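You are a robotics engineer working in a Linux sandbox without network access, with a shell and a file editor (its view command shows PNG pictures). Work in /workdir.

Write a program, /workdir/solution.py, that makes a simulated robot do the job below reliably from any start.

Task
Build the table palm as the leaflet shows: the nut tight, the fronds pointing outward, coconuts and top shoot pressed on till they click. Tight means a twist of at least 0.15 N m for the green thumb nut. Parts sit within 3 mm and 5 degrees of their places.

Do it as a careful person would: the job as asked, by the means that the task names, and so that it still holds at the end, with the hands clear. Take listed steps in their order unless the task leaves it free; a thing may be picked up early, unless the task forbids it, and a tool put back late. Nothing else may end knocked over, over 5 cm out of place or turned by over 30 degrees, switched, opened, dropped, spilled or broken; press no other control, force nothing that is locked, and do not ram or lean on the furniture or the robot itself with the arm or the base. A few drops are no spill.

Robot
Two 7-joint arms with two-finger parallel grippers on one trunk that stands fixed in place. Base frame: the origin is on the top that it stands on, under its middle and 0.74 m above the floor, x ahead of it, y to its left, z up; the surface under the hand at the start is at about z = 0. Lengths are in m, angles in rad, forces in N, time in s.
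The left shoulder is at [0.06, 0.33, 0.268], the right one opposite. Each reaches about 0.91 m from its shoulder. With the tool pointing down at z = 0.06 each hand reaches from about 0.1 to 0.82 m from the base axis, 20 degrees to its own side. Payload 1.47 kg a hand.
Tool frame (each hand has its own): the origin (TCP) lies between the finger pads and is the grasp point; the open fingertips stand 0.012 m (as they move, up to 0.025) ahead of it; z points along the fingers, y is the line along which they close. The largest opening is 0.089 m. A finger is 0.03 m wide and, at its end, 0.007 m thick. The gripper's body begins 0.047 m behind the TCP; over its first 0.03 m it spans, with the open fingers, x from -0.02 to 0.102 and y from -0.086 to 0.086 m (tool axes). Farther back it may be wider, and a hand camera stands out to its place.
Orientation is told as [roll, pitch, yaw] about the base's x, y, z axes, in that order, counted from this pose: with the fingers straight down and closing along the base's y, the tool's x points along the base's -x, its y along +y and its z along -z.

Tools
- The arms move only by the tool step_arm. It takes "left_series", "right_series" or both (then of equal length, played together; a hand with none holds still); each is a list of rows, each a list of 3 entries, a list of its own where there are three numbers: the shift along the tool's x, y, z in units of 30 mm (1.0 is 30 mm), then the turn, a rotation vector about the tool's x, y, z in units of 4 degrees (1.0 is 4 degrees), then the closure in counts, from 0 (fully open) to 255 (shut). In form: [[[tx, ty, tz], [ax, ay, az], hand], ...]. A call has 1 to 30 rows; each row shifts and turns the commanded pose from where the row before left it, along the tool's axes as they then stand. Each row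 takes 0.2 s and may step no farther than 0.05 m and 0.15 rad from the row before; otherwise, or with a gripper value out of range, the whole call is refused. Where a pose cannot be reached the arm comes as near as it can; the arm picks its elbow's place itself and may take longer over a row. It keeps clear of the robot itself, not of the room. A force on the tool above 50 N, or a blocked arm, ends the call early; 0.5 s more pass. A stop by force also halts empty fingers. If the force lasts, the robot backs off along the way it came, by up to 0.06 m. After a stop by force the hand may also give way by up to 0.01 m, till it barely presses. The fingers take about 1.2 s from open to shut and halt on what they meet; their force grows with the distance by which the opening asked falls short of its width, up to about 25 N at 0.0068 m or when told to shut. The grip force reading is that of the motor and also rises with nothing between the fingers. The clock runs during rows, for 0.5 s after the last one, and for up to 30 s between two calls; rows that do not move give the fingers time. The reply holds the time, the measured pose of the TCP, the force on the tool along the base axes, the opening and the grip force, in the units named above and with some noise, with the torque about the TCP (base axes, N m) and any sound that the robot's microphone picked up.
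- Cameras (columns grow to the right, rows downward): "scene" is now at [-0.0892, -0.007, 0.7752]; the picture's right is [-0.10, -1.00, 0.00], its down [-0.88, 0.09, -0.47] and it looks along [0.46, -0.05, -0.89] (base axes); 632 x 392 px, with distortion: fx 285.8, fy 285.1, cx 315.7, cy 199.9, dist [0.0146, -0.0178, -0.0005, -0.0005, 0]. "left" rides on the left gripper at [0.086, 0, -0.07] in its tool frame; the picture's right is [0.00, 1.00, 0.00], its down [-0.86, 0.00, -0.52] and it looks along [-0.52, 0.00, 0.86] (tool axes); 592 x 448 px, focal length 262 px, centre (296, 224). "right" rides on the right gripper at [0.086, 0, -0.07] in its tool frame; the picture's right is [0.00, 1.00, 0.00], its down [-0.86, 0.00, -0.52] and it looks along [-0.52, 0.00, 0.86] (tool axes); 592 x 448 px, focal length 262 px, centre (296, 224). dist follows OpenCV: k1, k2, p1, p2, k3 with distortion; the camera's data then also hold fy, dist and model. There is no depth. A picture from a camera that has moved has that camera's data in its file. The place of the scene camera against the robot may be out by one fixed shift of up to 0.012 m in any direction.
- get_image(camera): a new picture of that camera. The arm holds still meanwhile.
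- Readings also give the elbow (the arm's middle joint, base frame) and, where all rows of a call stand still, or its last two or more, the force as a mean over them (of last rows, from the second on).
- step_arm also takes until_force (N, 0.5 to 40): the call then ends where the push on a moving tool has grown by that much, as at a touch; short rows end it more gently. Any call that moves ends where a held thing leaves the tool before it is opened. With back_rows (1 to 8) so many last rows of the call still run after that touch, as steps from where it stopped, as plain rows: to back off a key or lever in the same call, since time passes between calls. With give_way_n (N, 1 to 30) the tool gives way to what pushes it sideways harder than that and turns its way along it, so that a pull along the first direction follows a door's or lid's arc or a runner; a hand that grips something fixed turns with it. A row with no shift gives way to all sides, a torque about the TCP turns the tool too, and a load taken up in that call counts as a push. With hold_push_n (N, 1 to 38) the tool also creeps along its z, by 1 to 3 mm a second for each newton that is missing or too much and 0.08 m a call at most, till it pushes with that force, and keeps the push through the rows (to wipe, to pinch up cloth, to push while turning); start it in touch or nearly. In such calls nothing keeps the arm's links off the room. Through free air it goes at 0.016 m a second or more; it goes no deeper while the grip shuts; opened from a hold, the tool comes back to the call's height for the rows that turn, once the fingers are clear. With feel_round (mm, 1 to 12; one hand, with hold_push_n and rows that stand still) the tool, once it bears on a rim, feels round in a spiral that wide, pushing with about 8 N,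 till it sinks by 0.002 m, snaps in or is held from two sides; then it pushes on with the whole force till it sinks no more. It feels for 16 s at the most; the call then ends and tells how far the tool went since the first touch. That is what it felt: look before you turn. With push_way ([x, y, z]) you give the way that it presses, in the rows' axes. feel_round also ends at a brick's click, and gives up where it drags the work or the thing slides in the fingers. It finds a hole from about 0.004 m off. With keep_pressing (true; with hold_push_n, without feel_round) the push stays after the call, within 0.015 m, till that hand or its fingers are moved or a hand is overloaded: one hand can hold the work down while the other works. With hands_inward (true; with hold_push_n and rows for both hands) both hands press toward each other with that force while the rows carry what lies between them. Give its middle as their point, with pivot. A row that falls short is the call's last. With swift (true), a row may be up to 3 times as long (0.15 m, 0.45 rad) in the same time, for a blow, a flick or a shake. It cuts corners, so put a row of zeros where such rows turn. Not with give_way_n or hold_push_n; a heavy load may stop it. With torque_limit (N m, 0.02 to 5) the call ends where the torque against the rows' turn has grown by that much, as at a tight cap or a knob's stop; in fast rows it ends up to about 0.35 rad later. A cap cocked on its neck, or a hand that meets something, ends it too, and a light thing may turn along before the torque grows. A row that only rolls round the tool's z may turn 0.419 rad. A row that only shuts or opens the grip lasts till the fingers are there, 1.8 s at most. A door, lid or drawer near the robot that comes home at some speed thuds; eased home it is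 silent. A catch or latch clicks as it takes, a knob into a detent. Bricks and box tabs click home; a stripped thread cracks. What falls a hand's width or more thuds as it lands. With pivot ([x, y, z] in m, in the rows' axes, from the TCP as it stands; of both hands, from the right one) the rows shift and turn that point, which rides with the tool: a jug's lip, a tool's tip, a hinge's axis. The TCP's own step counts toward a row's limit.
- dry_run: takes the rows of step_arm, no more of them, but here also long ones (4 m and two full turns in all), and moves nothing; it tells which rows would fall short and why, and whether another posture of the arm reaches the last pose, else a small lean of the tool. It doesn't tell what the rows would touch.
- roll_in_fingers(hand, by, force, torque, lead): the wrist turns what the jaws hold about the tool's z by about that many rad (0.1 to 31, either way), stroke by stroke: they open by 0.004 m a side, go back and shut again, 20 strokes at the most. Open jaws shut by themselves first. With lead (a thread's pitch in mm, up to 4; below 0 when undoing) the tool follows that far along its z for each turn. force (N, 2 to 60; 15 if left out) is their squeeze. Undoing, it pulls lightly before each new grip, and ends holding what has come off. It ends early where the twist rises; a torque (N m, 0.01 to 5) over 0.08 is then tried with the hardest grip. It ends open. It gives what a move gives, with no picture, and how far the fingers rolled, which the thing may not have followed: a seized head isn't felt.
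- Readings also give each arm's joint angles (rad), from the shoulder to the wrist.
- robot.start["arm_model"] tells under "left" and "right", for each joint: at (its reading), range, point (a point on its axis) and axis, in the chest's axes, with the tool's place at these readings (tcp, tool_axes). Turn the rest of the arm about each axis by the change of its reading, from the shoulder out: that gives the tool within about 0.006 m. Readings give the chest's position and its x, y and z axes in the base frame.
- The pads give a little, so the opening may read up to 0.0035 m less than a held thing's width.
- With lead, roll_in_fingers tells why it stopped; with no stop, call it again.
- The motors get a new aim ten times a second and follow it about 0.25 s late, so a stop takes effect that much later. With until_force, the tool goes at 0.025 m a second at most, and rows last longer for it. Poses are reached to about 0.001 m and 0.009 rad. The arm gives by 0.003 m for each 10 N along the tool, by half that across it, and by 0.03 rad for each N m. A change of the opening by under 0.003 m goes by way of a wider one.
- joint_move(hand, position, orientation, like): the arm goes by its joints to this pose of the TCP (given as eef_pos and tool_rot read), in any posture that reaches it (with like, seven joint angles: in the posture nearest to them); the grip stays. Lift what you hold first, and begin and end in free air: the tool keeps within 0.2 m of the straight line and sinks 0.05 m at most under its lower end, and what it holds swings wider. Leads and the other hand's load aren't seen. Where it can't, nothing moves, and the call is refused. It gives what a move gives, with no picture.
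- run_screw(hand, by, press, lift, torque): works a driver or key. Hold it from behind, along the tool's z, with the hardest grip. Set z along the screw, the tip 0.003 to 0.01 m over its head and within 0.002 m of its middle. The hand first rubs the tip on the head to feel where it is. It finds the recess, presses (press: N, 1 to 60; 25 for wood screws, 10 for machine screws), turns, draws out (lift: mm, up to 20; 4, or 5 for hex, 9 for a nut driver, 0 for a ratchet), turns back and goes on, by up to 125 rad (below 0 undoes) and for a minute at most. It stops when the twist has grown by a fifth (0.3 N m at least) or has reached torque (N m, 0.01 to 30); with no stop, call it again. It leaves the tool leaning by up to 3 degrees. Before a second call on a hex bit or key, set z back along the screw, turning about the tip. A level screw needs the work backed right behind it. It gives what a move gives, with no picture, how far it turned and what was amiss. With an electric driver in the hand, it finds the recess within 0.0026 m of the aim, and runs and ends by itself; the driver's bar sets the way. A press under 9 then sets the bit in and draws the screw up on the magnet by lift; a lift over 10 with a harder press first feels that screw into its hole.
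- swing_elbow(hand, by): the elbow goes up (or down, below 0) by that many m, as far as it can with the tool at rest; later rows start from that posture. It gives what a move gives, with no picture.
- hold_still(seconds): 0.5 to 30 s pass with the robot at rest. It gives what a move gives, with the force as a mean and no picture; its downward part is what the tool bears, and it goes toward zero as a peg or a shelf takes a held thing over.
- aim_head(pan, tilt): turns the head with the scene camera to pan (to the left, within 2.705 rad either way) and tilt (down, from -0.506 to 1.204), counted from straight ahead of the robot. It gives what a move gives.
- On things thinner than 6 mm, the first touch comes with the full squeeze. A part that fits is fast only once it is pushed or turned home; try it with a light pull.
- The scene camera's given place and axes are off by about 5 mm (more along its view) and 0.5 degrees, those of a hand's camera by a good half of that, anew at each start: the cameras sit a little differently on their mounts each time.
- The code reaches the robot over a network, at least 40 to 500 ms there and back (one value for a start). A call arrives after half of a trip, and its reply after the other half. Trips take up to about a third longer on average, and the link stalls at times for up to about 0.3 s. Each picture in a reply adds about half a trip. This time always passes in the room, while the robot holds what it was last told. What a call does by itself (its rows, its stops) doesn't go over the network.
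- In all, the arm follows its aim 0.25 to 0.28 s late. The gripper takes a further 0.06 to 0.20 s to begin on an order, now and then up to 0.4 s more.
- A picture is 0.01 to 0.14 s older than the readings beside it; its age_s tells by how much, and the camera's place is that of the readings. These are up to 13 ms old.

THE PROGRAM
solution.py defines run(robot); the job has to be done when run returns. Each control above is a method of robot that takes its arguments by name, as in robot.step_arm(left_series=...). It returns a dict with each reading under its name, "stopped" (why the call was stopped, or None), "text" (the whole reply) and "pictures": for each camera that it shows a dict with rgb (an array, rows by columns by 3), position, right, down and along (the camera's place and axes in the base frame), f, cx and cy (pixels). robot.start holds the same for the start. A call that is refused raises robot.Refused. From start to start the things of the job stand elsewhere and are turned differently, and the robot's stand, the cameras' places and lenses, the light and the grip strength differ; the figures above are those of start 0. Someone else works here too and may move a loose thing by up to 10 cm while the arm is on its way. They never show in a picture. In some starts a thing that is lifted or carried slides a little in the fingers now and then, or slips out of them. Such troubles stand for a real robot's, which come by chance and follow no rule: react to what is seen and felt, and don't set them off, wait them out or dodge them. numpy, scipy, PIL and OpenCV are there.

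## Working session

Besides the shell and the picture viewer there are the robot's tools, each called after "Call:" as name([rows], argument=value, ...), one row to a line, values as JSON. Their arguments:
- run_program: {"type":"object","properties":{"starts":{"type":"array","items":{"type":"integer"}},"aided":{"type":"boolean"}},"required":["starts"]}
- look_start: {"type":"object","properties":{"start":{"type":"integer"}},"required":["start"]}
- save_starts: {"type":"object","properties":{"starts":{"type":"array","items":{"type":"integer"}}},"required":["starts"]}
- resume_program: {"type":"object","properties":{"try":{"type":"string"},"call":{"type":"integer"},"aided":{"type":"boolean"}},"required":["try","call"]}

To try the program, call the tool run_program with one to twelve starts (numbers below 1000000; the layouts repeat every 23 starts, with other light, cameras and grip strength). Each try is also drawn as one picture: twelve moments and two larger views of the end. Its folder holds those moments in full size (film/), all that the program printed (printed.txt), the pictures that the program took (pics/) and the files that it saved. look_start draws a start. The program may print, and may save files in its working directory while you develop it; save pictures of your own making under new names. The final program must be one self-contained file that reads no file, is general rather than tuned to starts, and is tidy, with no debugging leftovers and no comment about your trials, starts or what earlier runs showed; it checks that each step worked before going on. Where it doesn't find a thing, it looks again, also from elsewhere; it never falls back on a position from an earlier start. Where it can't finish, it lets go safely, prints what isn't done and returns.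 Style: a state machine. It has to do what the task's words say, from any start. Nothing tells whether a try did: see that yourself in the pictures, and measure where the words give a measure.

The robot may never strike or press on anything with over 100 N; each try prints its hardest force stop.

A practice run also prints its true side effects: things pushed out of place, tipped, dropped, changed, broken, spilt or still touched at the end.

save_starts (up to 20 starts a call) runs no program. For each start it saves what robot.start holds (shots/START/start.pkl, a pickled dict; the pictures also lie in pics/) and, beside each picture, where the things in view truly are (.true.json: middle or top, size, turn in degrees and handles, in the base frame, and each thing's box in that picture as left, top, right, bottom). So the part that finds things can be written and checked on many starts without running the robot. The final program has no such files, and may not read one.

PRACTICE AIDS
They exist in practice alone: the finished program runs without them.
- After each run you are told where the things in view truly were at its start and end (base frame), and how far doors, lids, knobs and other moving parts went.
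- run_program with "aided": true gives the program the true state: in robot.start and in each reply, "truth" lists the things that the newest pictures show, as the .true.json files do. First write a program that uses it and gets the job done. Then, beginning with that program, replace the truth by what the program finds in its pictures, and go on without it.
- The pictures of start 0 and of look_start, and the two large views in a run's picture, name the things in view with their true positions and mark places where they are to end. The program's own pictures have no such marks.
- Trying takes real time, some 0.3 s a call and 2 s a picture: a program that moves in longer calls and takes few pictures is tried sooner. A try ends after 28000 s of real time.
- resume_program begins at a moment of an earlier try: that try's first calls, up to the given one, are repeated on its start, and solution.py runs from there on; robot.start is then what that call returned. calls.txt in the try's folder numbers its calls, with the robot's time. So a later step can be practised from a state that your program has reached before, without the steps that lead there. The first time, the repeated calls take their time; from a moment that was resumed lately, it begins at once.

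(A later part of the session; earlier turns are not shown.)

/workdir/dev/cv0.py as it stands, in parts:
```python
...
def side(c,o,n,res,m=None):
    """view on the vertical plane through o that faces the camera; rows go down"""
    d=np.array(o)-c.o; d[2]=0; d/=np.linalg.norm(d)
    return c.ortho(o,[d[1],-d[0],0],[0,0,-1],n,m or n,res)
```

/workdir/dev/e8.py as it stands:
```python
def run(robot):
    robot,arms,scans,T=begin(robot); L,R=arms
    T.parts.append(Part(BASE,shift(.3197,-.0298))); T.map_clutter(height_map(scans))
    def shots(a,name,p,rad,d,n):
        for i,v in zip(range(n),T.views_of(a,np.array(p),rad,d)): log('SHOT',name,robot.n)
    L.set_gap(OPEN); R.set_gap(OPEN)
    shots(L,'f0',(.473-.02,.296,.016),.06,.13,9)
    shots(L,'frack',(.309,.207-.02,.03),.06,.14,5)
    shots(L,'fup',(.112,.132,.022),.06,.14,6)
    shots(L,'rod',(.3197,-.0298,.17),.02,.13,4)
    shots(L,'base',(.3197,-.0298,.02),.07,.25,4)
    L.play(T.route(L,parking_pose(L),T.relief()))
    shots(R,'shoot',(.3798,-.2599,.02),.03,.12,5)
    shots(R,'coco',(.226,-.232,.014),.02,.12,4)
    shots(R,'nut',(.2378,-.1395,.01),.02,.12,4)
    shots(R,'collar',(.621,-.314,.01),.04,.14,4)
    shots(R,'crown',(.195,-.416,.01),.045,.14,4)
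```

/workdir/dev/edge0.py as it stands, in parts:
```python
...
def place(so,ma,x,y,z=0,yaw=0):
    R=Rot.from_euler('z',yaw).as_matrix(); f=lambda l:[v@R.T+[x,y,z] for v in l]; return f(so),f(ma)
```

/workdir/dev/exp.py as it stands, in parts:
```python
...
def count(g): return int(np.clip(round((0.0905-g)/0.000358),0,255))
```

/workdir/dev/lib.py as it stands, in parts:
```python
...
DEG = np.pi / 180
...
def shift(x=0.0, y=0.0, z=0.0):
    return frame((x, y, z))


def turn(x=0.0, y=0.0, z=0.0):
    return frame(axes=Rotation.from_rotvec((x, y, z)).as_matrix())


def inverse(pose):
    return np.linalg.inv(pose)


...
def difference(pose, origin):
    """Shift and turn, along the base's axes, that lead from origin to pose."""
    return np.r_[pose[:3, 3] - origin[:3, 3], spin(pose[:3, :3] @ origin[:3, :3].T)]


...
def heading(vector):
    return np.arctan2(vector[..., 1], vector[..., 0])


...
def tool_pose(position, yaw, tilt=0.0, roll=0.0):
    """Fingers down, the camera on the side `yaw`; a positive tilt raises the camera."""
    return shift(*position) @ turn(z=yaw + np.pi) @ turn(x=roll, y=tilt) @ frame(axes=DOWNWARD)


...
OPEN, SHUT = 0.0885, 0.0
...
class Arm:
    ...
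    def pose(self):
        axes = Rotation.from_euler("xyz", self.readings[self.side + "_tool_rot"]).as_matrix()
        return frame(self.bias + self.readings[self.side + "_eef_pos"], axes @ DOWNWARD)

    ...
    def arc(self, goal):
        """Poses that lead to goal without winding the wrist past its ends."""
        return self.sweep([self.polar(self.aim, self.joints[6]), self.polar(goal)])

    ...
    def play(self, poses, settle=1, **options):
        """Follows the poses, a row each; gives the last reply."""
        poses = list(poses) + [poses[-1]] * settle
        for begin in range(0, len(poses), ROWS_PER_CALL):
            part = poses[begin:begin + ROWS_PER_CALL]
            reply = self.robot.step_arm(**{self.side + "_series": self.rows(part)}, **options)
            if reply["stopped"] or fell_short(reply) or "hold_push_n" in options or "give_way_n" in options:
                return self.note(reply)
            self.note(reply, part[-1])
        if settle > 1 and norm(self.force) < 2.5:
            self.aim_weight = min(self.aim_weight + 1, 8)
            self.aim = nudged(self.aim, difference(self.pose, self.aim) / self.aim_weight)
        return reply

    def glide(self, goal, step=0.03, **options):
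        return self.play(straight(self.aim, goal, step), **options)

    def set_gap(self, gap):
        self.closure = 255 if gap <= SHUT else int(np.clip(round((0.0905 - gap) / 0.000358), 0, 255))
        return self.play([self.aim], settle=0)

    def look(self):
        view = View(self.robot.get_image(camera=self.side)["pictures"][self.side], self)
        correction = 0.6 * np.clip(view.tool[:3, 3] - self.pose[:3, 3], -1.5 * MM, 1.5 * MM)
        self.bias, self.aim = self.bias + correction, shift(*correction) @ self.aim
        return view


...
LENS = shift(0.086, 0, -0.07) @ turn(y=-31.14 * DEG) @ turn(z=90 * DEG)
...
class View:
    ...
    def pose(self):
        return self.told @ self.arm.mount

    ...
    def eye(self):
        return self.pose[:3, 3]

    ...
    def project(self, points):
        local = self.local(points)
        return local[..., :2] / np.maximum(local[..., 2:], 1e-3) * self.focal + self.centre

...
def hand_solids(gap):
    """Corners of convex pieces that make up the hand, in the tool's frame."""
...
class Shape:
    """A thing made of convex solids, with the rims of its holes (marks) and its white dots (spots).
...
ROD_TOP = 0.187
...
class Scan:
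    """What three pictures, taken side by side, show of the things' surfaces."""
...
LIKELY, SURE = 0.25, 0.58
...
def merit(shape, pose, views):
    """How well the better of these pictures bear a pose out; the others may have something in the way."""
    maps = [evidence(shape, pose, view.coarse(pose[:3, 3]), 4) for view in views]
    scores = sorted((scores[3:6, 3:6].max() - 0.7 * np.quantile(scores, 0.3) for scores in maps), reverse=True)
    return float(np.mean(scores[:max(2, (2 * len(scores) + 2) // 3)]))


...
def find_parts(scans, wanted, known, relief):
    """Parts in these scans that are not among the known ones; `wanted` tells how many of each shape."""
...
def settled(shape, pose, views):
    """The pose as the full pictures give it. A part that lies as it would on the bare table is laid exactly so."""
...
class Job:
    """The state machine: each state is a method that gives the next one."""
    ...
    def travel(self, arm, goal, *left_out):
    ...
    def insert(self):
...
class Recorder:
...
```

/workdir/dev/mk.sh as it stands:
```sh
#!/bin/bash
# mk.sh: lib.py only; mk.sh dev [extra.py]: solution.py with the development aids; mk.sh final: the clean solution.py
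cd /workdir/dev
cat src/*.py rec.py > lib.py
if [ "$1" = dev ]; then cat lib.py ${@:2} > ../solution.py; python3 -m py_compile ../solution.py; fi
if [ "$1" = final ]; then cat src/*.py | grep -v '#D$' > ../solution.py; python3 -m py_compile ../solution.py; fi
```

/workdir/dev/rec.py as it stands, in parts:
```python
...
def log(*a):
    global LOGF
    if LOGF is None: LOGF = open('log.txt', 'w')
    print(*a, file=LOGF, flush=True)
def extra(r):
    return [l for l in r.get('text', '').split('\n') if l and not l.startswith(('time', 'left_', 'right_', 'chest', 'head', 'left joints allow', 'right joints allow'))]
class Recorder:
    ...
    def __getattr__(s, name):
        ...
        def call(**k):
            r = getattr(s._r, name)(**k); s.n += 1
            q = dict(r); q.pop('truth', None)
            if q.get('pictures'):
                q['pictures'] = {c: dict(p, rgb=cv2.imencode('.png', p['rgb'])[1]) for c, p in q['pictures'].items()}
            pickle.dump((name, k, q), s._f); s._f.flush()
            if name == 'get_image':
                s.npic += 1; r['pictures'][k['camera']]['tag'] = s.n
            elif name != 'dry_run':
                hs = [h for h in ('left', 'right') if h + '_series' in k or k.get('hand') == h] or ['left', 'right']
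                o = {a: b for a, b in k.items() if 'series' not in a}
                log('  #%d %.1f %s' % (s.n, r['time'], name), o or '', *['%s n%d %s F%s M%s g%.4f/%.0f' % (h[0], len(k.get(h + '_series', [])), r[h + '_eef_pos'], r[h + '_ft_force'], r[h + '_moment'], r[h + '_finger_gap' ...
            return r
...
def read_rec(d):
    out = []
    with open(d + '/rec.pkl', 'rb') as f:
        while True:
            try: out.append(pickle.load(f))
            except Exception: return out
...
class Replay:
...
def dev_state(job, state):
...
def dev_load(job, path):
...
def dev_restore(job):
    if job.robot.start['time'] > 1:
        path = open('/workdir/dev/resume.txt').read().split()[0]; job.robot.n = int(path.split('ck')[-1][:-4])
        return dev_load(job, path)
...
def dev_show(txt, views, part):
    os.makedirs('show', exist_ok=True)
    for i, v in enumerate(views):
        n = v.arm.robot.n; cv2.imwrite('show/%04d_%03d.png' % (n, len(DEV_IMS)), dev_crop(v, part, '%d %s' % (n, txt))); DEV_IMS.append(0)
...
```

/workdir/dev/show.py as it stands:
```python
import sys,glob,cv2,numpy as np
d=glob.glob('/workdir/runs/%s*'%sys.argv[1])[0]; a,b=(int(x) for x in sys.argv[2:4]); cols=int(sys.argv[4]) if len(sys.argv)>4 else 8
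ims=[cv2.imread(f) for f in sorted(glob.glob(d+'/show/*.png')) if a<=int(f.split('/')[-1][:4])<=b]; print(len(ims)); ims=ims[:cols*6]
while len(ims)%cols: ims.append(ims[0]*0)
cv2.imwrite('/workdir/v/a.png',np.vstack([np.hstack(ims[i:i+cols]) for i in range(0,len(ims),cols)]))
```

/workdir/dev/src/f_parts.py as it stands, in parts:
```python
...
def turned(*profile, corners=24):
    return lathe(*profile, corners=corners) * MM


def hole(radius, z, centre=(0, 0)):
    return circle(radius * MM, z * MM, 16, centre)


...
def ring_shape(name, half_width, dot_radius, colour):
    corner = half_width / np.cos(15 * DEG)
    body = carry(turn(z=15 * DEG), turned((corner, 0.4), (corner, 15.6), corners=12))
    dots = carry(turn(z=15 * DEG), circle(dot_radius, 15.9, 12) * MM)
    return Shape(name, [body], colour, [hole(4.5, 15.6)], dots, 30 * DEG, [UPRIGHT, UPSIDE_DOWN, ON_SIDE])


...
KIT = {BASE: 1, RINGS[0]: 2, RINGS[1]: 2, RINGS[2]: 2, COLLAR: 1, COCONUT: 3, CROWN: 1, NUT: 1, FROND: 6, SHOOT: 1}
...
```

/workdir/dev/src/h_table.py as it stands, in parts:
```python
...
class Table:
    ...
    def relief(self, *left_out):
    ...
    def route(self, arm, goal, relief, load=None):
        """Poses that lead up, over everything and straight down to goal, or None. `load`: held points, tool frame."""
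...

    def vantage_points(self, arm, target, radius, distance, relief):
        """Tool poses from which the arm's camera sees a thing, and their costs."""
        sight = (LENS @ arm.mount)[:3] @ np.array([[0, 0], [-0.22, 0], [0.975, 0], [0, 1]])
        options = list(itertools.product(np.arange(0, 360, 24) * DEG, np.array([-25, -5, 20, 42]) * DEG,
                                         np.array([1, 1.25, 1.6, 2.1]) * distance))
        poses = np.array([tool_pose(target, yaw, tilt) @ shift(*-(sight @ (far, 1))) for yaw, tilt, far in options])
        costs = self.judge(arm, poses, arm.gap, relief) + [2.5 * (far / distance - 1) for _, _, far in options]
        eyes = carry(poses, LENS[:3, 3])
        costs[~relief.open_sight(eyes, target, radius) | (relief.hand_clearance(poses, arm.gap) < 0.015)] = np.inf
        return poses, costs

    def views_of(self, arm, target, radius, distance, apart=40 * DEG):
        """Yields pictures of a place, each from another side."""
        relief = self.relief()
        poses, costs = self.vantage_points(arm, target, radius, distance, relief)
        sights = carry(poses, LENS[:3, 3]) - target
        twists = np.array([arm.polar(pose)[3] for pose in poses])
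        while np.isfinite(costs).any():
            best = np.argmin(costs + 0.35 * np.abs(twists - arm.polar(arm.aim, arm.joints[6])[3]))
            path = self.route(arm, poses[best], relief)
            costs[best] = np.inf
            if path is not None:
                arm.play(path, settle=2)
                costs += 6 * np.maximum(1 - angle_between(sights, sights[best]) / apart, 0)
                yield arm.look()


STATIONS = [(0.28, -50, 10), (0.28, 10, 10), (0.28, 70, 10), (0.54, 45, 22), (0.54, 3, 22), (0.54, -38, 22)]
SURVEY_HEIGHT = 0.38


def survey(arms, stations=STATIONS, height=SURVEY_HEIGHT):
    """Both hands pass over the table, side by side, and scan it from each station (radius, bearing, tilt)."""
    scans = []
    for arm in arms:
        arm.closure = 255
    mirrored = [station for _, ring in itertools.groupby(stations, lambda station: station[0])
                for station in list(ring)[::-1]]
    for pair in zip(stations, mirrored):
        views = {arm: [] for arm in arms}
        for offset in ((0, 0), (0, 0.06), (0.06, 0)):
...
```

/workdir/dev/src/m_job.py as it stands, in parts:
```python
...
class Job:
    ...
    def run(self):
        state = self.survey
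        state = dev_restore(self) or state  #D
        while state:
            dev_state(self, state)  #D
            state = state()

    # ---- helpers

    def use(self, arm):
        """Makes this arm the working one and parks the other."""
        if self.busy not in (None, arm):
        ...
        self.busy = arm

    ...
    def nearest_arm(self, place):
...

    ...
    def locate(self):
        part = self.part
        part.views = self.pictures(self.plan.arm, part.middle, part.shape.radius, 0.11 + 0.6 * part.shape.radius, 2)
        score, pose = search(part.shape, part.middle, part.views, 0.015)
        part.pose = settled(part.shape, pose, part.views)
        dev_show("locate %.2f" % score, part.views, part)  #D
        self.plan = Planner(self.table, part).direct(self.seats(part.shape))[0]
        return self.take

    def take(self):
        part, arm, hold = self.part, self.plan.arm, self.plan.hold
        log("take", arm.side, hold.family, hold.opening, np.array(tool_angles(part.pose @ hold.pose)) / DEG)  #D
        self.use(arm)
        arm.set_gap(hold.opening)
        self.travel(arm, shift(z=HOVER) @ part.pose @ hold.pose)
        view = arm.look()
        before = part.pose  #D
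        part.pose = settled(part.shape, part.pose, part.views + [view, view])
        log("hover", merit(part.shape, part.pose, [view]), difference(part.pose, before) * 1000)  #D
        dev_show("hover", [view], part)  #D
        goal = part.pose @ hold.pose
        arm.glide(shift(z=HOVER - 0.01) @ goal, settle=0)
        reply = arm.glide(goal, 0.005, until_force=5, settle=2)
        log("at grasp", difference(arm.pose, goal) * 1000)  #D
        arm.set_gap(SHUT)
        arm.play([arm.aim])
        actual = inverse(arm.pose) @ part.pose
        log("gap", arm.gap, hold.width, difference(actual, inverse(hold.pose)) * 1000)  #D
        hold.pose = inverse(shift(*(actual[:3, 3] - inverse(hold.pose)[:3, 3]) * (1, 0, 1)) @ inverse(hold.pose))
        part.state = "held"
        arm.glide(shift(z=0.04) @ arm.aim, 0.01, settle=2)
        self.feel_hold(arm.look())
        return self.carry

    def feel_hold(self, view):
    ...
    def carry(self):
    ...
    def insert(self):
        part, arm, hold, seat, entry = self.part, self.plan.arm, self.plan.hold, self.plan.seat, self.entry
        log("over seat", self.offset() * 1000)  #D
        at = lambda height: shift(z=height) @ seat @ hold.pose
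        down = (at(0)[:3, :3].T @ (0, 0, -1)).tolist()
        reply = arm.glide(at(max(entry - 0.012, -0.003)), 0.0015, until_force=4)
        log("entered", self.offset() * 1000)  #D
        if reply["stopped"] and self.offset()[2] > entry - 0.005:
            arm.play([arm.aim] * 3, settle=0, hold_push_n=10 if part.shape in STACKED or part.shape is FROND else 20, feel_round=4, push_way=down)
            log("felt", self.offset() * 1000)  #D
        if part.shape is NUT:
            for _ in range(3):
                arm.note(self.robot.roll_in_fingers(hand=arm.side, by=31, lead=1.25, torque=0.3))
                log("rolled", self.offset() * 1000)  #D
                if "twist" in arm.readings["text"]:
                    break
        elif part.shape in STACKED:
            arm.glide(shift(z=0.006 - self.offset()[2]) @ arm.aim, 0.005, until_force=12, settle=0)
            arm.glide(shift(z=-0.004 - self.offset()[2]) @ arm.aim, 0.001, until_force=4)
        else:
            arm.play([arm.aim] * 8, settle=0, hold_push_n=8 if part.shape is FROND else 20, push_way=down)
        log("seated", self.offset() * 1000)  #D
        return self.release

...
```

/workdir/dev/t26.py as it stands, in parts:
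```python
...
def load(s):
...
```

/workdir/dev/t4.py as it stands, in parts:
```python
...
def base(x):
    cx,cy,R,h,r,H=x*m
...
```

View /workdir/v/a.png

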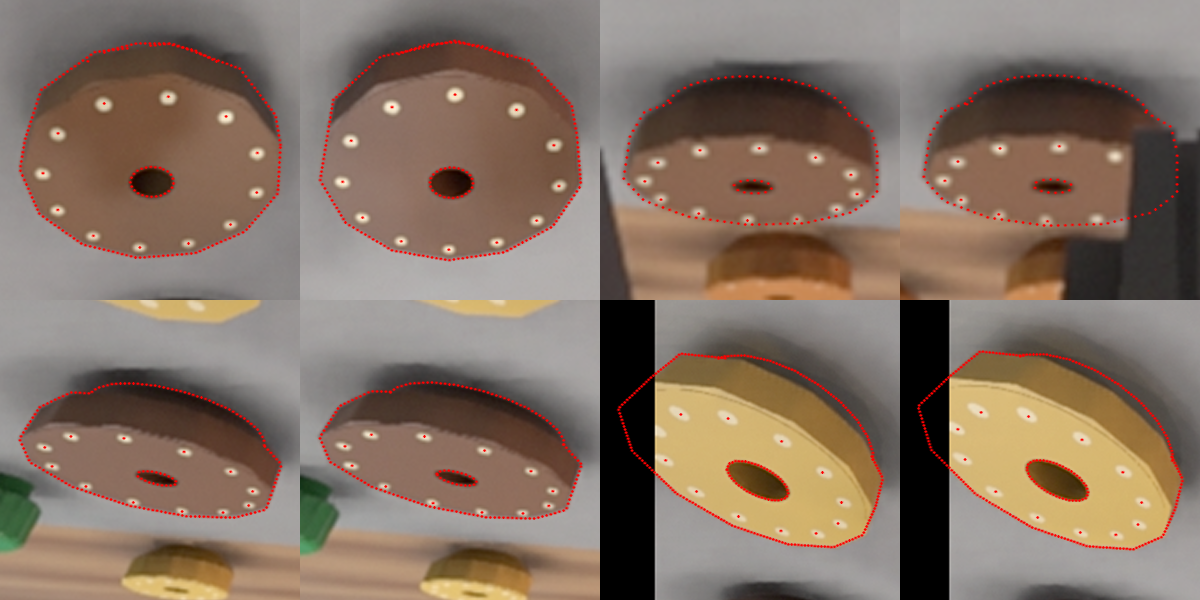

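```bash
cd /workdir/dev && python3 - <<'E'
import re
def sub(f,a,b,n=1):
    s=open(f).read(); assert s.count(a)>=1,(f,a); open(f,'w').write(s.replace(a,b) if n==0 else s.replace(a,b,n))
sub('src/f_parts.py','''turned((corner, 0.4), (corner, 15.6), corners=12))''','''turned((corner, 7.2), (corner, 15.6), corners=12))
    foot = turned((half_width - 4.5, 0), (half_width - 4.5, 7.2))''')
sub('src/f_parts.py','Shape(name, [body], colour, [hole(4.5, 15.6)], dots','Shape(name, [body, foot], colour, [hole(4.3, 15.7)], dots')
sub('src/h_table.py','def vantage_points(self, arm, target, radius, distance, relief):','def vantage_points(self, arm, target, radius, distance, tilts, relief):')
sub('src/h_table.py','np.array([-25, -5, 20, 42]) * DEG,','np.array(tilts) * DEG,')
sub('src/h_table.py','def views_of(self, arm, target, radius, distance, apart=40 * DEG):','def views_of(self, arm, target, radius, distance, apart, tilts=(-25, -5, 20, 42)):')
sub('src/h_table.py','self.vantage_points(arm, target, radius, distance, relief)','self.vantage_points(arm, target, radius, distance, tilts, relief)')
sub('src/h_table.py','''                yield arm.look()
''','''                yield arm.look()

    def scans_of(self, arm, place):
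        """Yields scans of the table round a place, each from another side."""
        for view in self.views_of(arm, np.r_[place[:2], 0.02], 0.03, 0.3, 45 * DEG, (10, 25, 45)):
            station, views = arm.aim, [view]
            inward = turn(z=heading(arm.shoulder - station[:3, 3]))
            for step in ((0, 0.05, 0), (0.05, 0, 0)):
                paths = (self.route(arm, shift(*carry(inward, step) * sign) @ station, self.relief()) for sign in (1, -1))
                path = next(filter(None, paths), None)
                if path:
                    arm.play(path, settle=2)
                    views.append(arm.look())
            if len(views) == 3:
                yield Scan(views)
''')
sub('src/m_job.py','''        state = self.survey
        state = dev_restore(self) or state  #D
        while state:
            dev_state(self, state)  #D
            state = state()
''','''        state = self.survey
        state = dev_restore(self) or state  #D
        while state:
            dev_state(self, state)  #D
            state = state()

    def lacking(self):
        counts = {shape: count - sum(part.shape is shape for part in self.table.parts) for shape, count in KIT.items()}
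        return {shape: count for shape, count in counts.items() if count > 0}
''')
sub('src/m_job.py','''        part.pose = settled(part.shape, pose, part.views)
        dev_show("locate %.2f" % score, part.views, part)  #D
''','''        log("locate", score)  #D
        if score < LIKELY:
            return self.seek
        part.pose = settled(part.shape, pose, part.views)
        dev_show("locate %.2f" % score, part.views, part)  #D
''')
sub('src/m_job.py','''    def take(self):''','''    def seek(self):
        self.table.parts.remove(self.part)
        arm = self.nearest_arm(self.part.middle)
        self.use(arm)
        for scan in itertools.islice(self.table.scans_of(arm, self.part.middle), 3):
            found = find_parts([scan], self.lacking(), self.table.parts, self.table.relief())
            log("seek", [(p.shape.name, round(p.score, 2), (p.middle * 1000).round()) for p in found])  #D
            self.table.parts += found
            if not self.lacking():
                break
        return self.choose

    def take(self):''')
sub('src/m_job.py','''        before = part.pose  #D
''','''        before = part.pose  #D
        log("hover before", merit(part.shape, part.pose, [view]))  #D
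        if merit(part.shape, part.pose, [view]) < 0.12:
            return self.locate
''')
sub('src/m_job.py','''        actual = inverse(arm.pose) @ part.pose
''','''        actual = inverse(arm.pose) @ part.pose
        assert abs(arm.gap - hold.width) < 0.005  #D
''')
sub('src/m_job.py','''        view = arm.look()
        self.feel_hold(view)
''','''        view = arm.look()
        self.feel_hold(view)
        assert abs(arm.gap - hold.width) < 0.005  #D
''')
sub('src/m_job.py','"hold_push_n"' if False else 'until_force=4)\n        log("entered"','until_force=4)\n        log("entered"')
sub('rec.py',"r['stopped'] or '', extra(r) or '')","(r['stopped'] or '')[:70], [x[:230] for x in extra(r) if not x.startswith('stopped in')] or '')")
sub('rec.py',"o = {a: b for a, b in k.items() if 'series' not in a}","o = {a: b for a, b in k.items() if 'series' not in a and a != 'push_way'}")
E
./mk.sh dev; tail -5 ../runs/013_start50/calls.txt | cut -c1-200; ls ../runs/013_start50/*.pkl
```

```text
101 181.4 s step_arm
102 181.6 s get_image
103 181.9 s dry_run
104 185.6 s step_arm
105 185.8 s get_image
../runs/013_start50/ck105.pkl
../runs/013_start50/ck72.pkl
../runs/013_start50/ck92.pkl
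../runs/013_start50/rec.pkl
../runs/013_start50/scan139811512964496.pkl
../runs/013_start50/scan139811512964768.pkl
../runs/013_start50/scan139811517232144.pkl
../runs/013_start50/scan139811517310896.pkl
../runs/013_start50/scan139811517442304.pkl
../runs/013_start50/scan139811517703760.pkl
../runs/013_start50/scan139811517704064.pkl
../runs/013_start50/scan139811517721936.pkl
../runs/013_start50/scan139811517722256.pkl
../runs/013_start50/scan139811517816656.pkl
../runs/013_start50/scan139811771444080.pkl
../runs/013_start50/scan139811771557456.pkl
```

```bash
cd /workdir/dev && echo /workdir/runs/013_start50/ck72.pkl > resume.txt; du -sh ../runs; df -h /workdir | tail -1
```

```text
721M	../runs
/dev/vda        252G  2.2G   79G   3% /
```

Call:
resume_program(try="013_start50", call=72)

```text
start 50: the program ran to its end; ended at 205 s after 58 calls; force stops 0; side effects: none; picture: runs/014_start50/film.png
truly, at the start (base frame, m): large trunk ring middle [0.365, 0.214, 0.008], turned -48.0 degrees; large trunk ring middle [0.33, 0.098, 0.008], turned -134.0 degrees; medium trunk ring middle [0.201, 0.296, 0.008], turned 54.0 degrees; medium trunk ring middle [0.192, 0.211, 0.008], turned -46.0 degrees; small trunk ring middle [0.307, 0.319, 0.008], turned 37.0 degrees; small trunk ring middle [0.407, 0.136, 0.008], turned 40.0 degrees; coconut collar middle [0.239, 0.049, 0.015], turned 137.0 degrees; palm crown middle [0.066, 0.107, 0.013], turned -45.0 degrees; palm frond middle [0.416, 0.388, 0.016], turned 93.0 degrees; palm frond middle [0.411, 0.572, 0.016], turned 71.0 degrees; palm frond middle [0.641, 0.458, 0.024], turned -157.0 degrees; palm frond middle [0.676, 0.585, 0.016], turned -72.0 degrees; palm frond middle [0.746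, 0.379, 0.029], turned 46.0 degrees; palm frond middle [0.799, 0.461, 0.016], turned 142.0 degrees; small coconut middle [0.466, -0.114, 0.014], turned -7.0 degrees; small coconut middle [0.551, 0.171, 0.014], turned -159.0 degrees
truly, at the end (base frame, m): large trunk ring middle [0.365, 0.214, 0.008], turned -48.0 degrees; large trunk ring middle [0.487, 0.247, 0.032], turned -126.0 degrees; medium trunk ring middle [0.201, 0.296, 0.008], turned 54.0 degrees; medium trunk ring middle [0.192, 0.211, 0.008], turned -46.0 degrees; small trunk ring middle [0.307, 0.319, 0.008], turned 37.0 degrees; small trunk ring middle [0.407, 0.136, 0.008], turned 40.0 degrees; coconut collar middle [0.239, 0.049, 0.015], turned 137.0 degrees; palm crown middle [0.066, 0.107, 0.013], turned -45.0 degrees; palm frond middle [0.416, 0.388, 0.016], turned 93.0 degrees; palm frond middle [0.411, 0.572, 0.016], turned 71.0 degrees; palm frond middle [0.641, 0.458, 0.024], turned -157.0 degrees; palm frond middle [0.676, 0.585, 0.016], turned -72.0 degrees; palm frond middle [0.746, 0.379, 0.029], turned 46.0 degrees; palm frond middle [0.799, 0.461, 0.016], turned 142.0 degrees; small coconut middle [0.466, -0.114, 0.014], turned -7.0 degrees; small coconut middle [0.551, 0.171, 0.014], turned -159.0 degrees
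Traceback (most recent call last):
  File "solution.py", line 1655, in run
    Job(robot).run()  #D
    ~~~~~~~~~~~~~~^^
  File "solution.py", line 1444, in run
    state = state()
  File "solution.py", line 1522, in choose
    self.plan = min(plans, key=lambda plan: plan.cost)
                ~~~^^^^^^^^^^^^^^^^^^^^^^^^^^^^^^^^^^^
ValueError: min() iterable argument is empty
```

```bash
cd /workdir/dev && grep -v "step_arm  l" ../runs/014_start50/log.txt | cut -c1-250 | head -50; python3 show.py 014 0 200 6
```

```text
== choose   call 72 cpu 1
== locate large ring  call 72 cpu 1
locate 1.0146122848308186
== take large ring  call 78 cpu 2
take left (-28, 7, 0) 0.06420000000000001 [-29.0006 -28.      -0.    ]
hover before 0.0
== locate large ring  call 82 cpu 2
locate 0.0
== seek large ring  call 88 cpu 2
seek [('large ring', 0.97, array([274., 159.,   8.]))]
== choose large ring  call 97 cpu 3
== locate large ring  call 97 cpu 3
locate 1.026117750516919
== take large ring  call 103 cpu 4
take left (-28, 7, 0) 0.06420000000000001 [-24.5388 -28.      -0.    ]
hover before 0.9376344432289911
hover 0.9392231724679667 [-0.0436  0.0604 -0.     -0.     -0.      0.7675]
  #109 164.4 step_arm {'until_force': 5} l n7 [0.2768, 0.1587, 0.0288] F[-0.5, 0.8, 0.2] M[-0.01, 0.01, -0.01] g0.0638/0  
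at grasp [-0.8012 -0.4741  0.3612 -1.4807  1.01    3.8616]
gap 0.048 0.0502 [ 0.6165 -0.7827  0.1939  3.3724  0.3052  2.5804]
in hand 0.8886687089125136 [-2.1308  0.0058  1.9989  1.5432  7.3779 -4.008 ]
== carry large ring  call 113 cpu 4
in hand 0.846202530959786 [-0.6408 -0.0663  0.7625 -3.3052 -9.8708  1.8555]
target seen [  1.2605  -0.0567  -0.       0.      -0.     -14.084 ]
== insert large ring  call 117 cpu 4
over seat [ -0.1108   0.6493 168.7767   2.2536   0.2252  -0.4709]
  #118 177.4 step_arm {'until_force': 4} l n12 [0.4943, 0.2456, 0.2167] F[0.7, -0.8, -0.1] M[0.0, -0.04, 0.02] g0.0480/19 stopped in row 6 (left hand): the force on the tool changed by as much 
entered [  0.5892  -0.2507 163.6767   2.2536   0.2252  -0.4709]
  #119 186.4 step_arm {'hold_push_n': 10, 'feel_round': 4} l n3 [0.4909, 0.2467, 0.1367] F[0.0, 0.4, -0.2] M[0.02, 0.02, -0.01] g0.0480/19  ['the left tool went since the first touch: [-0.002, 0.0007, -0.0782]']
felt [-3.1065  0.7901 83.7332  0.3501 10.0647 -0.1224]
  #120 189.4 step_arm {'until_force': 12} l n16 [0.4908, 0.2468, 0.0947] F[1.3, -0.2, 0.1] M[0.02, 0.02, -0.03] g0.0480/20 stopped in row 11 (left hand): the force on the tool changed by as muc 
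  #121 190.8 step_arm {'until_force': 4} l n30 [0.4907, 0.2466, 0.0948] F[0.5, 0.3, -0.6] M[0.0, -0.03, 0.02] g0.0480/19 stopped in row 3 (left hand): the force on the tool changed by as much 
seated [-3.3354  0.698  41.8397  0.6125 11.0297 -0.1213]
== release large ring  call 121 cpu 4
== check large ring  call 124 cpu 4
check 0.8756609954443504 [  -0.1141   -1.737     1.1081  -10.312    -1.3014 -107.5268]
== choose large ring  call 130 cpu 4
Traceback (most recent call last):
  File "solution.py", line 1655, in run
    Job(robot).run()  #D
    ~~~~~~~~~~~~~~^^
  File "solution.py", line 1444, in run
    state = state()
  File "solution.py", line 1522, in choose
    self.plan = min(plans, key=lambda plan: plan.cost)
                ~~~^^^^^^^^^^^^^^^^^^^^^^^^^^^^^^^^^^^
ValueError: min() iterable argument is empty

10
```

View /workdir/v/a.png

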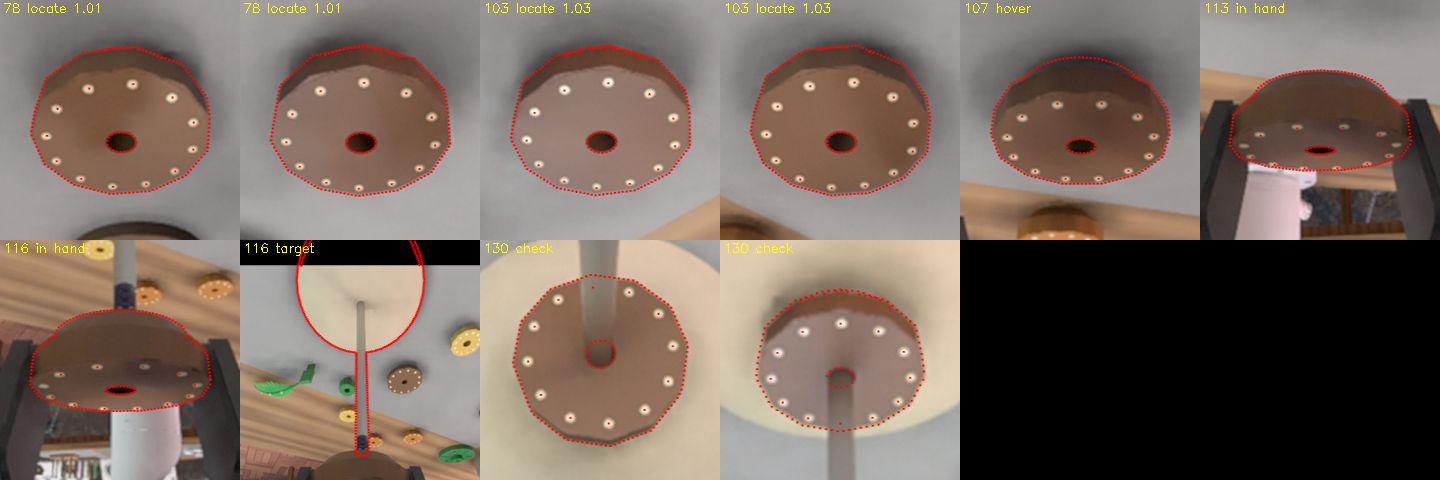

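```bash
cd /workdir/dev && export OMP_NUM_THREADS=1 OPENBLAS_NUM_THREADS=1 && cat >> dbg.py <<'E'
def ckjob(d,n):
    rb=Replay(d if os.path.exists(d+'/rec.pkl') else d); job=Job(rb); st=dev_load(job,'%s/ck%d.pkl'%(d,n)); return job
E
cat > /tmp/z.py <<'E'
import sys; sys.path.insert(0,'/workdir/dev')
from dbg import *
d='/workdir/runs/014_start50'; job=ckjob(d,117); a=job.arms[0]; C=read_rec(d)
print(job.base.pose[:3,3],a.bias,inverse(job.plan.hold.pose)[:3,3], difference(a.mount,np.eye(4)))
for n in (119,120,121):
    r=C[n-72][2]; a.readings=r; print(n,carry(inverse(a.pose),carry(job.base.pose,(0,0,ROD_TOP)))*1000, r['left_joint angles'],r['left_ft_force'],r['left_moment'])
print(C[120-72][2]['text'])
E
python3 /tmp/z.py; ls ../runs/014_start50/film
```

```text
[ 0.4878  0.248  -0.    ] [ 0.0001  0.0004 -0.    ] [ 0.0086 -0.0001  0.0294] [ 0.0003 -0.0002  0.0094  0.0001  0.0019  0.0048]
119 [-26.7981   0.035  -42.7016] [0.145, 0.4, 0.07, 1.766, -0.049, 1.473, -0.031] [0.0, 0.4, -0.2] [0.02, 0.02, -0.01]
120 [-46.7581   0.1792 -79.6518] [0.145, 0.459, 0.068, 1.806, -0.054, 1.374, -0.026] [1.3, -0.2, 0.1] [0.02, 0.02, -0.03]
121 [-46.6718  -0.0402 -79.5854] [0.147, 0.461, 0.068, 1.805, -0.054, 1.375, -0.026] [0.5, 0.3, -0.6] [0.0, -0.03, 0.02]
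time: 189.4
left_eef_pos: [0.4908, 0.2468, 0.0947]
left_tool_rot: [0.002, -0.497, 2.876]
left_ft_force: [1.3, -0.2, 0.1]
left_moment: [0.02, 0.02, -0.03]
left_finger_gap: 0.048
left_gripper_force: 19.5
left_joint angles: [0.145, 0.459, 0.068, 1.806, -0.054, 1.374, -0.026]
left_elbow: [0.233, 0.3018, 0.5062]
right_eef_pos: [0.1943, -0.7059, 0.4008]
right_tool_rot: [-0.004, 0.0, 1.918]
right_ft_force: [0.0, 0.2, -0.3]
right_moment: [-0.01, -0.04, -0.02]
right_finger_gap: 0.0
right_gripper_force: 16.0
right_joint angles: [-0.916, -0.248, -0.26, 1.794, -0.061, 1.587, 0.052]
right_elbow: [0.0367, -0.3205, 0.5672]
left joints allow a turn about the tool's z of: [3.665, -3.84]
chest position: [0.0001, -0.0001, 0.2679]
chest axes: [[1.0, 0.0, 0.0], [0.0, 1.0, 0.0], [0.0, 0.0, 1.0]]
head pan, tilt: [0.398, 1.04]
stopped in row 11 (left hand): the force on the tool changed by as much as was asked; the commanded pose now lies on the row's line, as far along as the tool got
00_0s.png
01_17s.png
02_30s.png
03_48s.png
04_70s.png
05_107s.png
06_112s.png
07_131s.png
08_145s.png
09_162s.png
10_186s.png
11_205s.png
```

```bash
cd /workdir/dev && python3 -c "
import cv2
a=cv2.imread('../runs/014_start50/film/10_186s.png'); print(a.shape)"; ls ../runs/014_start50/
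```

```text
(400, 640, 3)
calls.txt
ck117.pkl
ck130.pkl
ck72.pkl
ck97.pkl
film
film.png
log.txt
pics
printed.txt
rec.pkl
scan140502091012016.pkl
scan140502091012288.pkl
scan140502094716304.pkl
scan140502094785632.pkl
scan140502094786112.pkl
scan140502094916848.pkl
scan140502095194288.pkl
scan140502095194592.pkl
scan140502095212176.pkl
scan140502095213136.pkl
scan140502095307344.pkl
scan140502095307600.pkl
show
solution.py
```

View /workdir/runs/014_start50/film/10_186s.png

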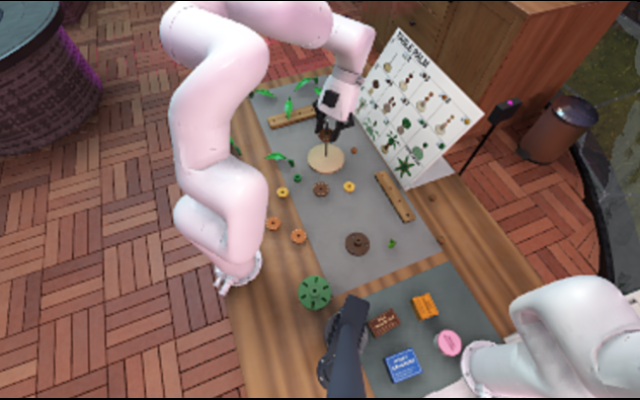

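```bash
cd /workdir/dev && cat > e9.py <<'E'
def run(robot):
    robot=Recorder(robot); job=Job(robot); dev_restore(job); L,R=job.arms; T=job.table
    os.makedirs('show',exist_ok=True)
    job.busy=L; L.set_gap(0.04)
    job.travel(L,tool_pose((0.3,0.08,0.16),0))
    target=carry(L.aim,(0,0,-0.08))
    job.travel(R,tool_pose((0.3,-0.22,0.3),90*DEG))
    R.glide(tool_pose((0.3,-0.17,0.24),-90*DEG+180*DEG,0),settle=0)
    R.glide(tool_pose((0.3,-0.2,0.21),90*DEG,-58*DEG),settle=2)
    log(R.readings['text'])
    R.glide(tool_pose((0.3,-0.2,0.3),90*DEG,0),settle=2)
    R.play(R.arc(tool_pose((0.3,-0.2,0.3),-90*DEG+20*DEG,0)),settle=2)
    R.play(R.arc(tool_pose((0.3,-0.12,0.15),-90*DEG,-45*DEG)),settle=2)
    for yaw in (0,45,90):
        L.glide(tool_pose((0.3,0.08,0.16),yaw*DEG),settle=2)
        v=R.look(); im=cv2.resize((255*(v.rgb[...,::-1]/255.)**.7).astype(np.uint8),None,fx=2,fy=2,interpolation=cv2.INTER_CUBIC)
        for s in hand_solids(0.04):
            u=cv2.convexHull(np.int32((v.project(carry(L.pose,s))+.25)*2)); cv2.polylines(im,[u],True,(0,0,255),1)
        cv2.imwrite('show/h%d.png'%yaw,im)
        pickle.dump((v.rgb,v.pose,v.focal,v.centre,L.pose),open('h%d.pkl'%yaw,'wb'))
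E
python3 - <<'E'
import sys; sys.path.insert(0,'/workdir/dev')
from lib import *
for t in (-45,45):
    P=tool_pose((0,0,0),-90*DEG,t*DEG); C=P@LENS; print(t,C[:3,3],C[:3,2],P[:3,2])
E
```

```text
-45 [-0.     -0.1103 -0.0113] [ 0.      0.9709 -0.2396] [ 0.      0.7071 -0.7071]
45 [-0.     -0.0113  0.1103] [-0.     -0.2396 -0.9709] [-0.     -0.7071 -0.7071]
```

```bash
cd /workdir/dev && python3 - <<'E'
s=open('e9.py').read()
a=s.index("    job.travel(R,tool_pose((0.3,-0.22"); b=s.index("    for yaw")
s=s[:a]+"    R.set_gap(OPEN)\n    job.travel(R,tool_pose((0.3,-0.14,0.3),-90*DEG,-20*DEG))\n    R.glide(tool_pose((0.3,-0.06,0.26),-90*DEG,-45*DEG),settle=2)\n"+s[b:]
s=s.replace("(0,45,90)","(0,45,90,-45)")
open('e9.py','w').write(s)
E
./mk.sh dev e9.py
```

```text
(no output)
```

Call:
resume_program(try="013_start50", call=72)

```text
start 50: the program ran to its end; ended at 152 s after 15 calls; force stops 0; side effects: none; picture: runs/015_start50/film.png
truly, at the start (base frame, m): large trunk ring middle [0.365, 0.214, 0.008], turned -48.0 degrees; large trunk ring middle [0.33, 0.098, 0.008], turned -134.0 degrees; medium trunk ring middle [0.201, 0.296, 0.008], turned 54.0 degrees; medium trunk ring middle [0.192, 0.211, 0.008], turned -46.0 degrees; small trunk ring middle [0.307, 0.319, 0.008], turned 37.0 degrees; small trunk ring middle [0.407, 0.136, 0.008], turned 40.0 degrees; coconut collar middle [0.239, 0.049, 0.015], turned 137.0 degrees; palm crown middle [0.066, 0.107, 0.013], turned -45.0 degrees; palm frond middle [0.416, 0.388, 0.016], turned 93.0 degrees; palm frond middle [0.411, 0.572, 0.016], turned 71.0 degrees; palm frond middle [0.641, 0.458, 0.024], turned -157.0 degrees; palm frond middle [0.676, 0.585, 0.016],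 turned -72.0 degrees; palm frond middle [0.746, 0.379, 0.029], turned 46.0 degrees; palm frond middle [0.799, 0.461, 0.016], turned 142.0 degrees; small coconut middle [0.466, -0.114, 0.014], turned -7.0 degrees; small coconut middle [0.551, 0.171, 0.014], turned -159.0 degrees
truly, at the end (base frame, m): large trunk ring middle [0.365, 0.214, 0.008], turned -48.0 degrees; large trunk ring middle [0.33, 0.098, 0.008], turned -134.0 degrees; medium trunk ring middle [0.201, 0.296, 0.008], turned 54.0 degrees; medium trunk ring middle [0.192, 0.211, 0.008], turned -46.0 degrees; small trunk ring middle [0.307, 0.319, 0.008], turned 37.0 degrees; small trunk ring middle [0.407, 0.136, 0.008], turned 40.0 degrees; coconut collar middle [0.239, 0.049, 0.015], turned 137.0 degrees; palm crown middle [0.066, 0.107, 0.013], turned -45.0 degrees; palm frond middle [0.416, 0.388, 0.016], turned 93.0 degrees; palm frond middle [0.411, 0.572, 0.016], turned 71.0 degrees; palm frond middle [0.641, 0.458, 0.024], turned -157.0 degrees; palm frond middle [0.676, 0.585, 0.016], turned -72.0 degrees; palm frond middle [0.746, 0.379, 0.029], turned 46.0 degrees; palm frond middle [0.799, 0.461, 0.016], turned 142.0 degrees; small coconut middle [0.466, -0.114, 0.014], turned -7.0 degrees; small coconut middle [0.551, 0.171, 0.014], turned -159.0 degrees
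```

```bash
cd /workdir/runs/015_start50 && python3 -c "
import cv2,numpy as np
I=[cv2.imread('show/h%d.png'%y)[100:800,330:830] for y in (0,45,90)]
cv2.imwrite('/workdir/v/a.png',np.hstack(I))"
```

```text
(no output)
```

View /workdir/v/a.png

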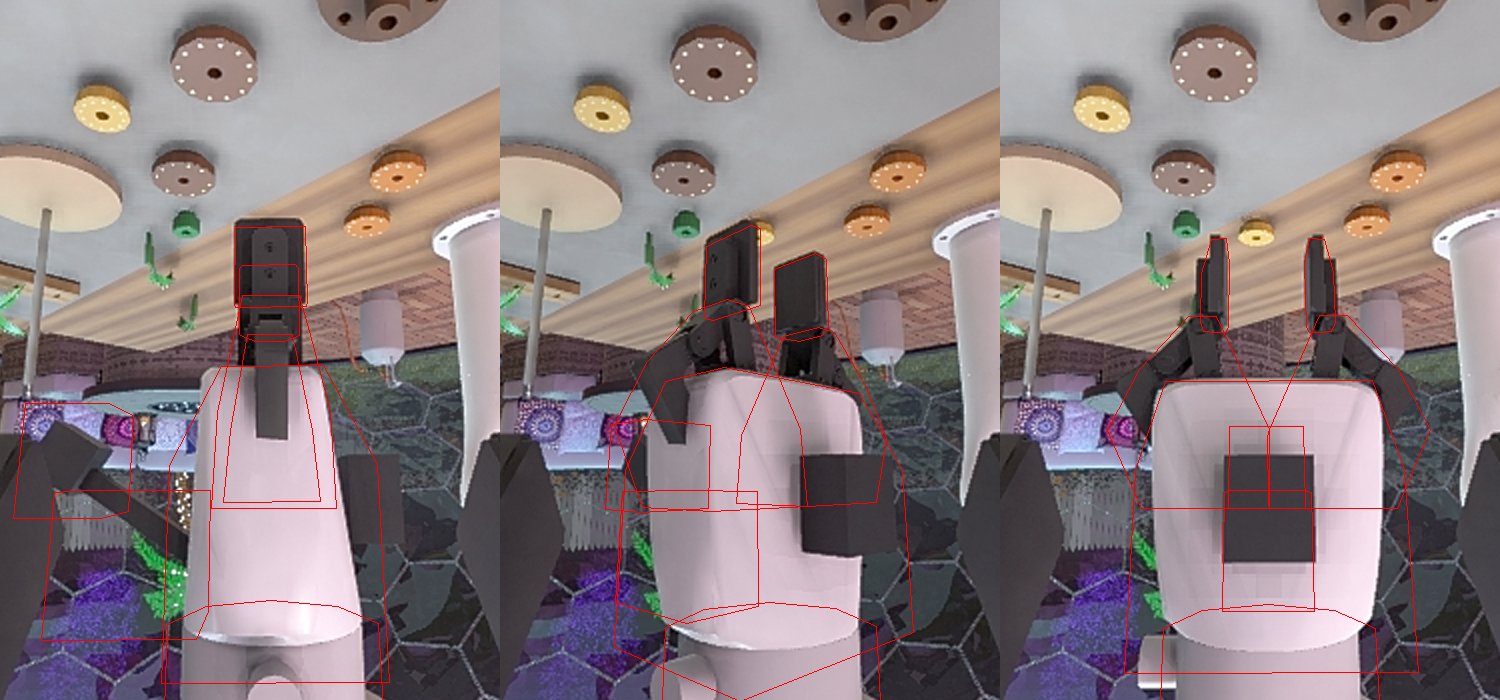

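```bash
cd /workdir/runs/015_start50 && cat > /tmp/z.py <<'E'
import pickle,numpy as np
def hit(y,px,py,axis,val):
    rgb,P,f,c,L=pickle.load(open('h%d.pkl'%y,'rb')); u=np.array([px%500+330,py+100])/2-.25
    M=np.linalg.inv(L)@P; r=M[:3,:3]@np.r_[(u-c)/f,1]; t=(val-M[axis,3])/r[axis]; return ((M[:3,3]+t*r)*1000).round(1)
rgb,P,f,c,L=pickle.load(open('h0.pkl','rb')); print((np.linalg.inv(L)@P)[:3,3])
s=np.sign((np.linalg.inv(L)@P)[1,3])
for p in ((398,455),(403,543),(345,455),(352,545)): print('box',hit(0,*p,1,s*.017))
for p in ((1224,456),(1314,456),(1224,561),(1314,561)): print('back',hit(90,*p,0,-.051))
for p in ((322,368),(203,368),(345,500),(360,625),(186,625),(364,690),(182,690)): print('body',hit(0,*p,1,s*.03))
for p in ((1160,385),(1378,385),(1153,480),(1384,480),(1165,630),(1375,630),(1138,640),(1138,688),(1175,690),(1360,690)): print('wide',hit(90,*p,0,-.015))
for p in ((20,470),(55,422),(112,452),(75,500),(185,555),(188,520)): print('cam',hit(0,*p,1,s*.012))
E
python3 /tmp/z.py
```

```text
[ 0.00331385  0.24613527 -0.08993074]
box [-53.9  17.  -80.2]
box [ -53.5   17.  -115.7]
box [-31.3  17.  -80.1]
box [ -32.5   17.  -116.4]
back [-51.   16.9 -80.3]
back [-51.  -15.7 -80.3]
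back [ -51.    16.4 -115.9]
back [ -51.   -14.8 -116. ]
body [-21.2  30.  -44.7]
body [ 28.9  30.  -44.4]
body [-28.5  30.  -98.1]
body [ -32.2   30.  -143.1]
body [  33.1   30.  -142.9]
body [ -32.5   30.  -164.7]
body [  33.9   30.  -164.5]
wide [-15.   48.3 -47.7]
wide [-15.  -48.6 -47.9]
wide [-15.   49.5 -88.7]
wide [-15.  -48.9 -88.9]
wide [ -15.    41.9 -146.7]
wide [ -15.   -41.8 -146.9]
wide [ -15.    52.4 -150.2]
wide [ -15.    51.5 -167.1]
wide [ -15.    37.1 -167.9]
wide [ -15.   -34.8 -168.1]
cam [109.9  12.  -85.5]
cam [ 96.5  12.  -64.7]
cam [ 70.2  12.  -78. ]
cam [ 84.8  12.  -98.2]
cam [  36.8   12.  -120.6]
cam [  36.    12.  -106.6]
```

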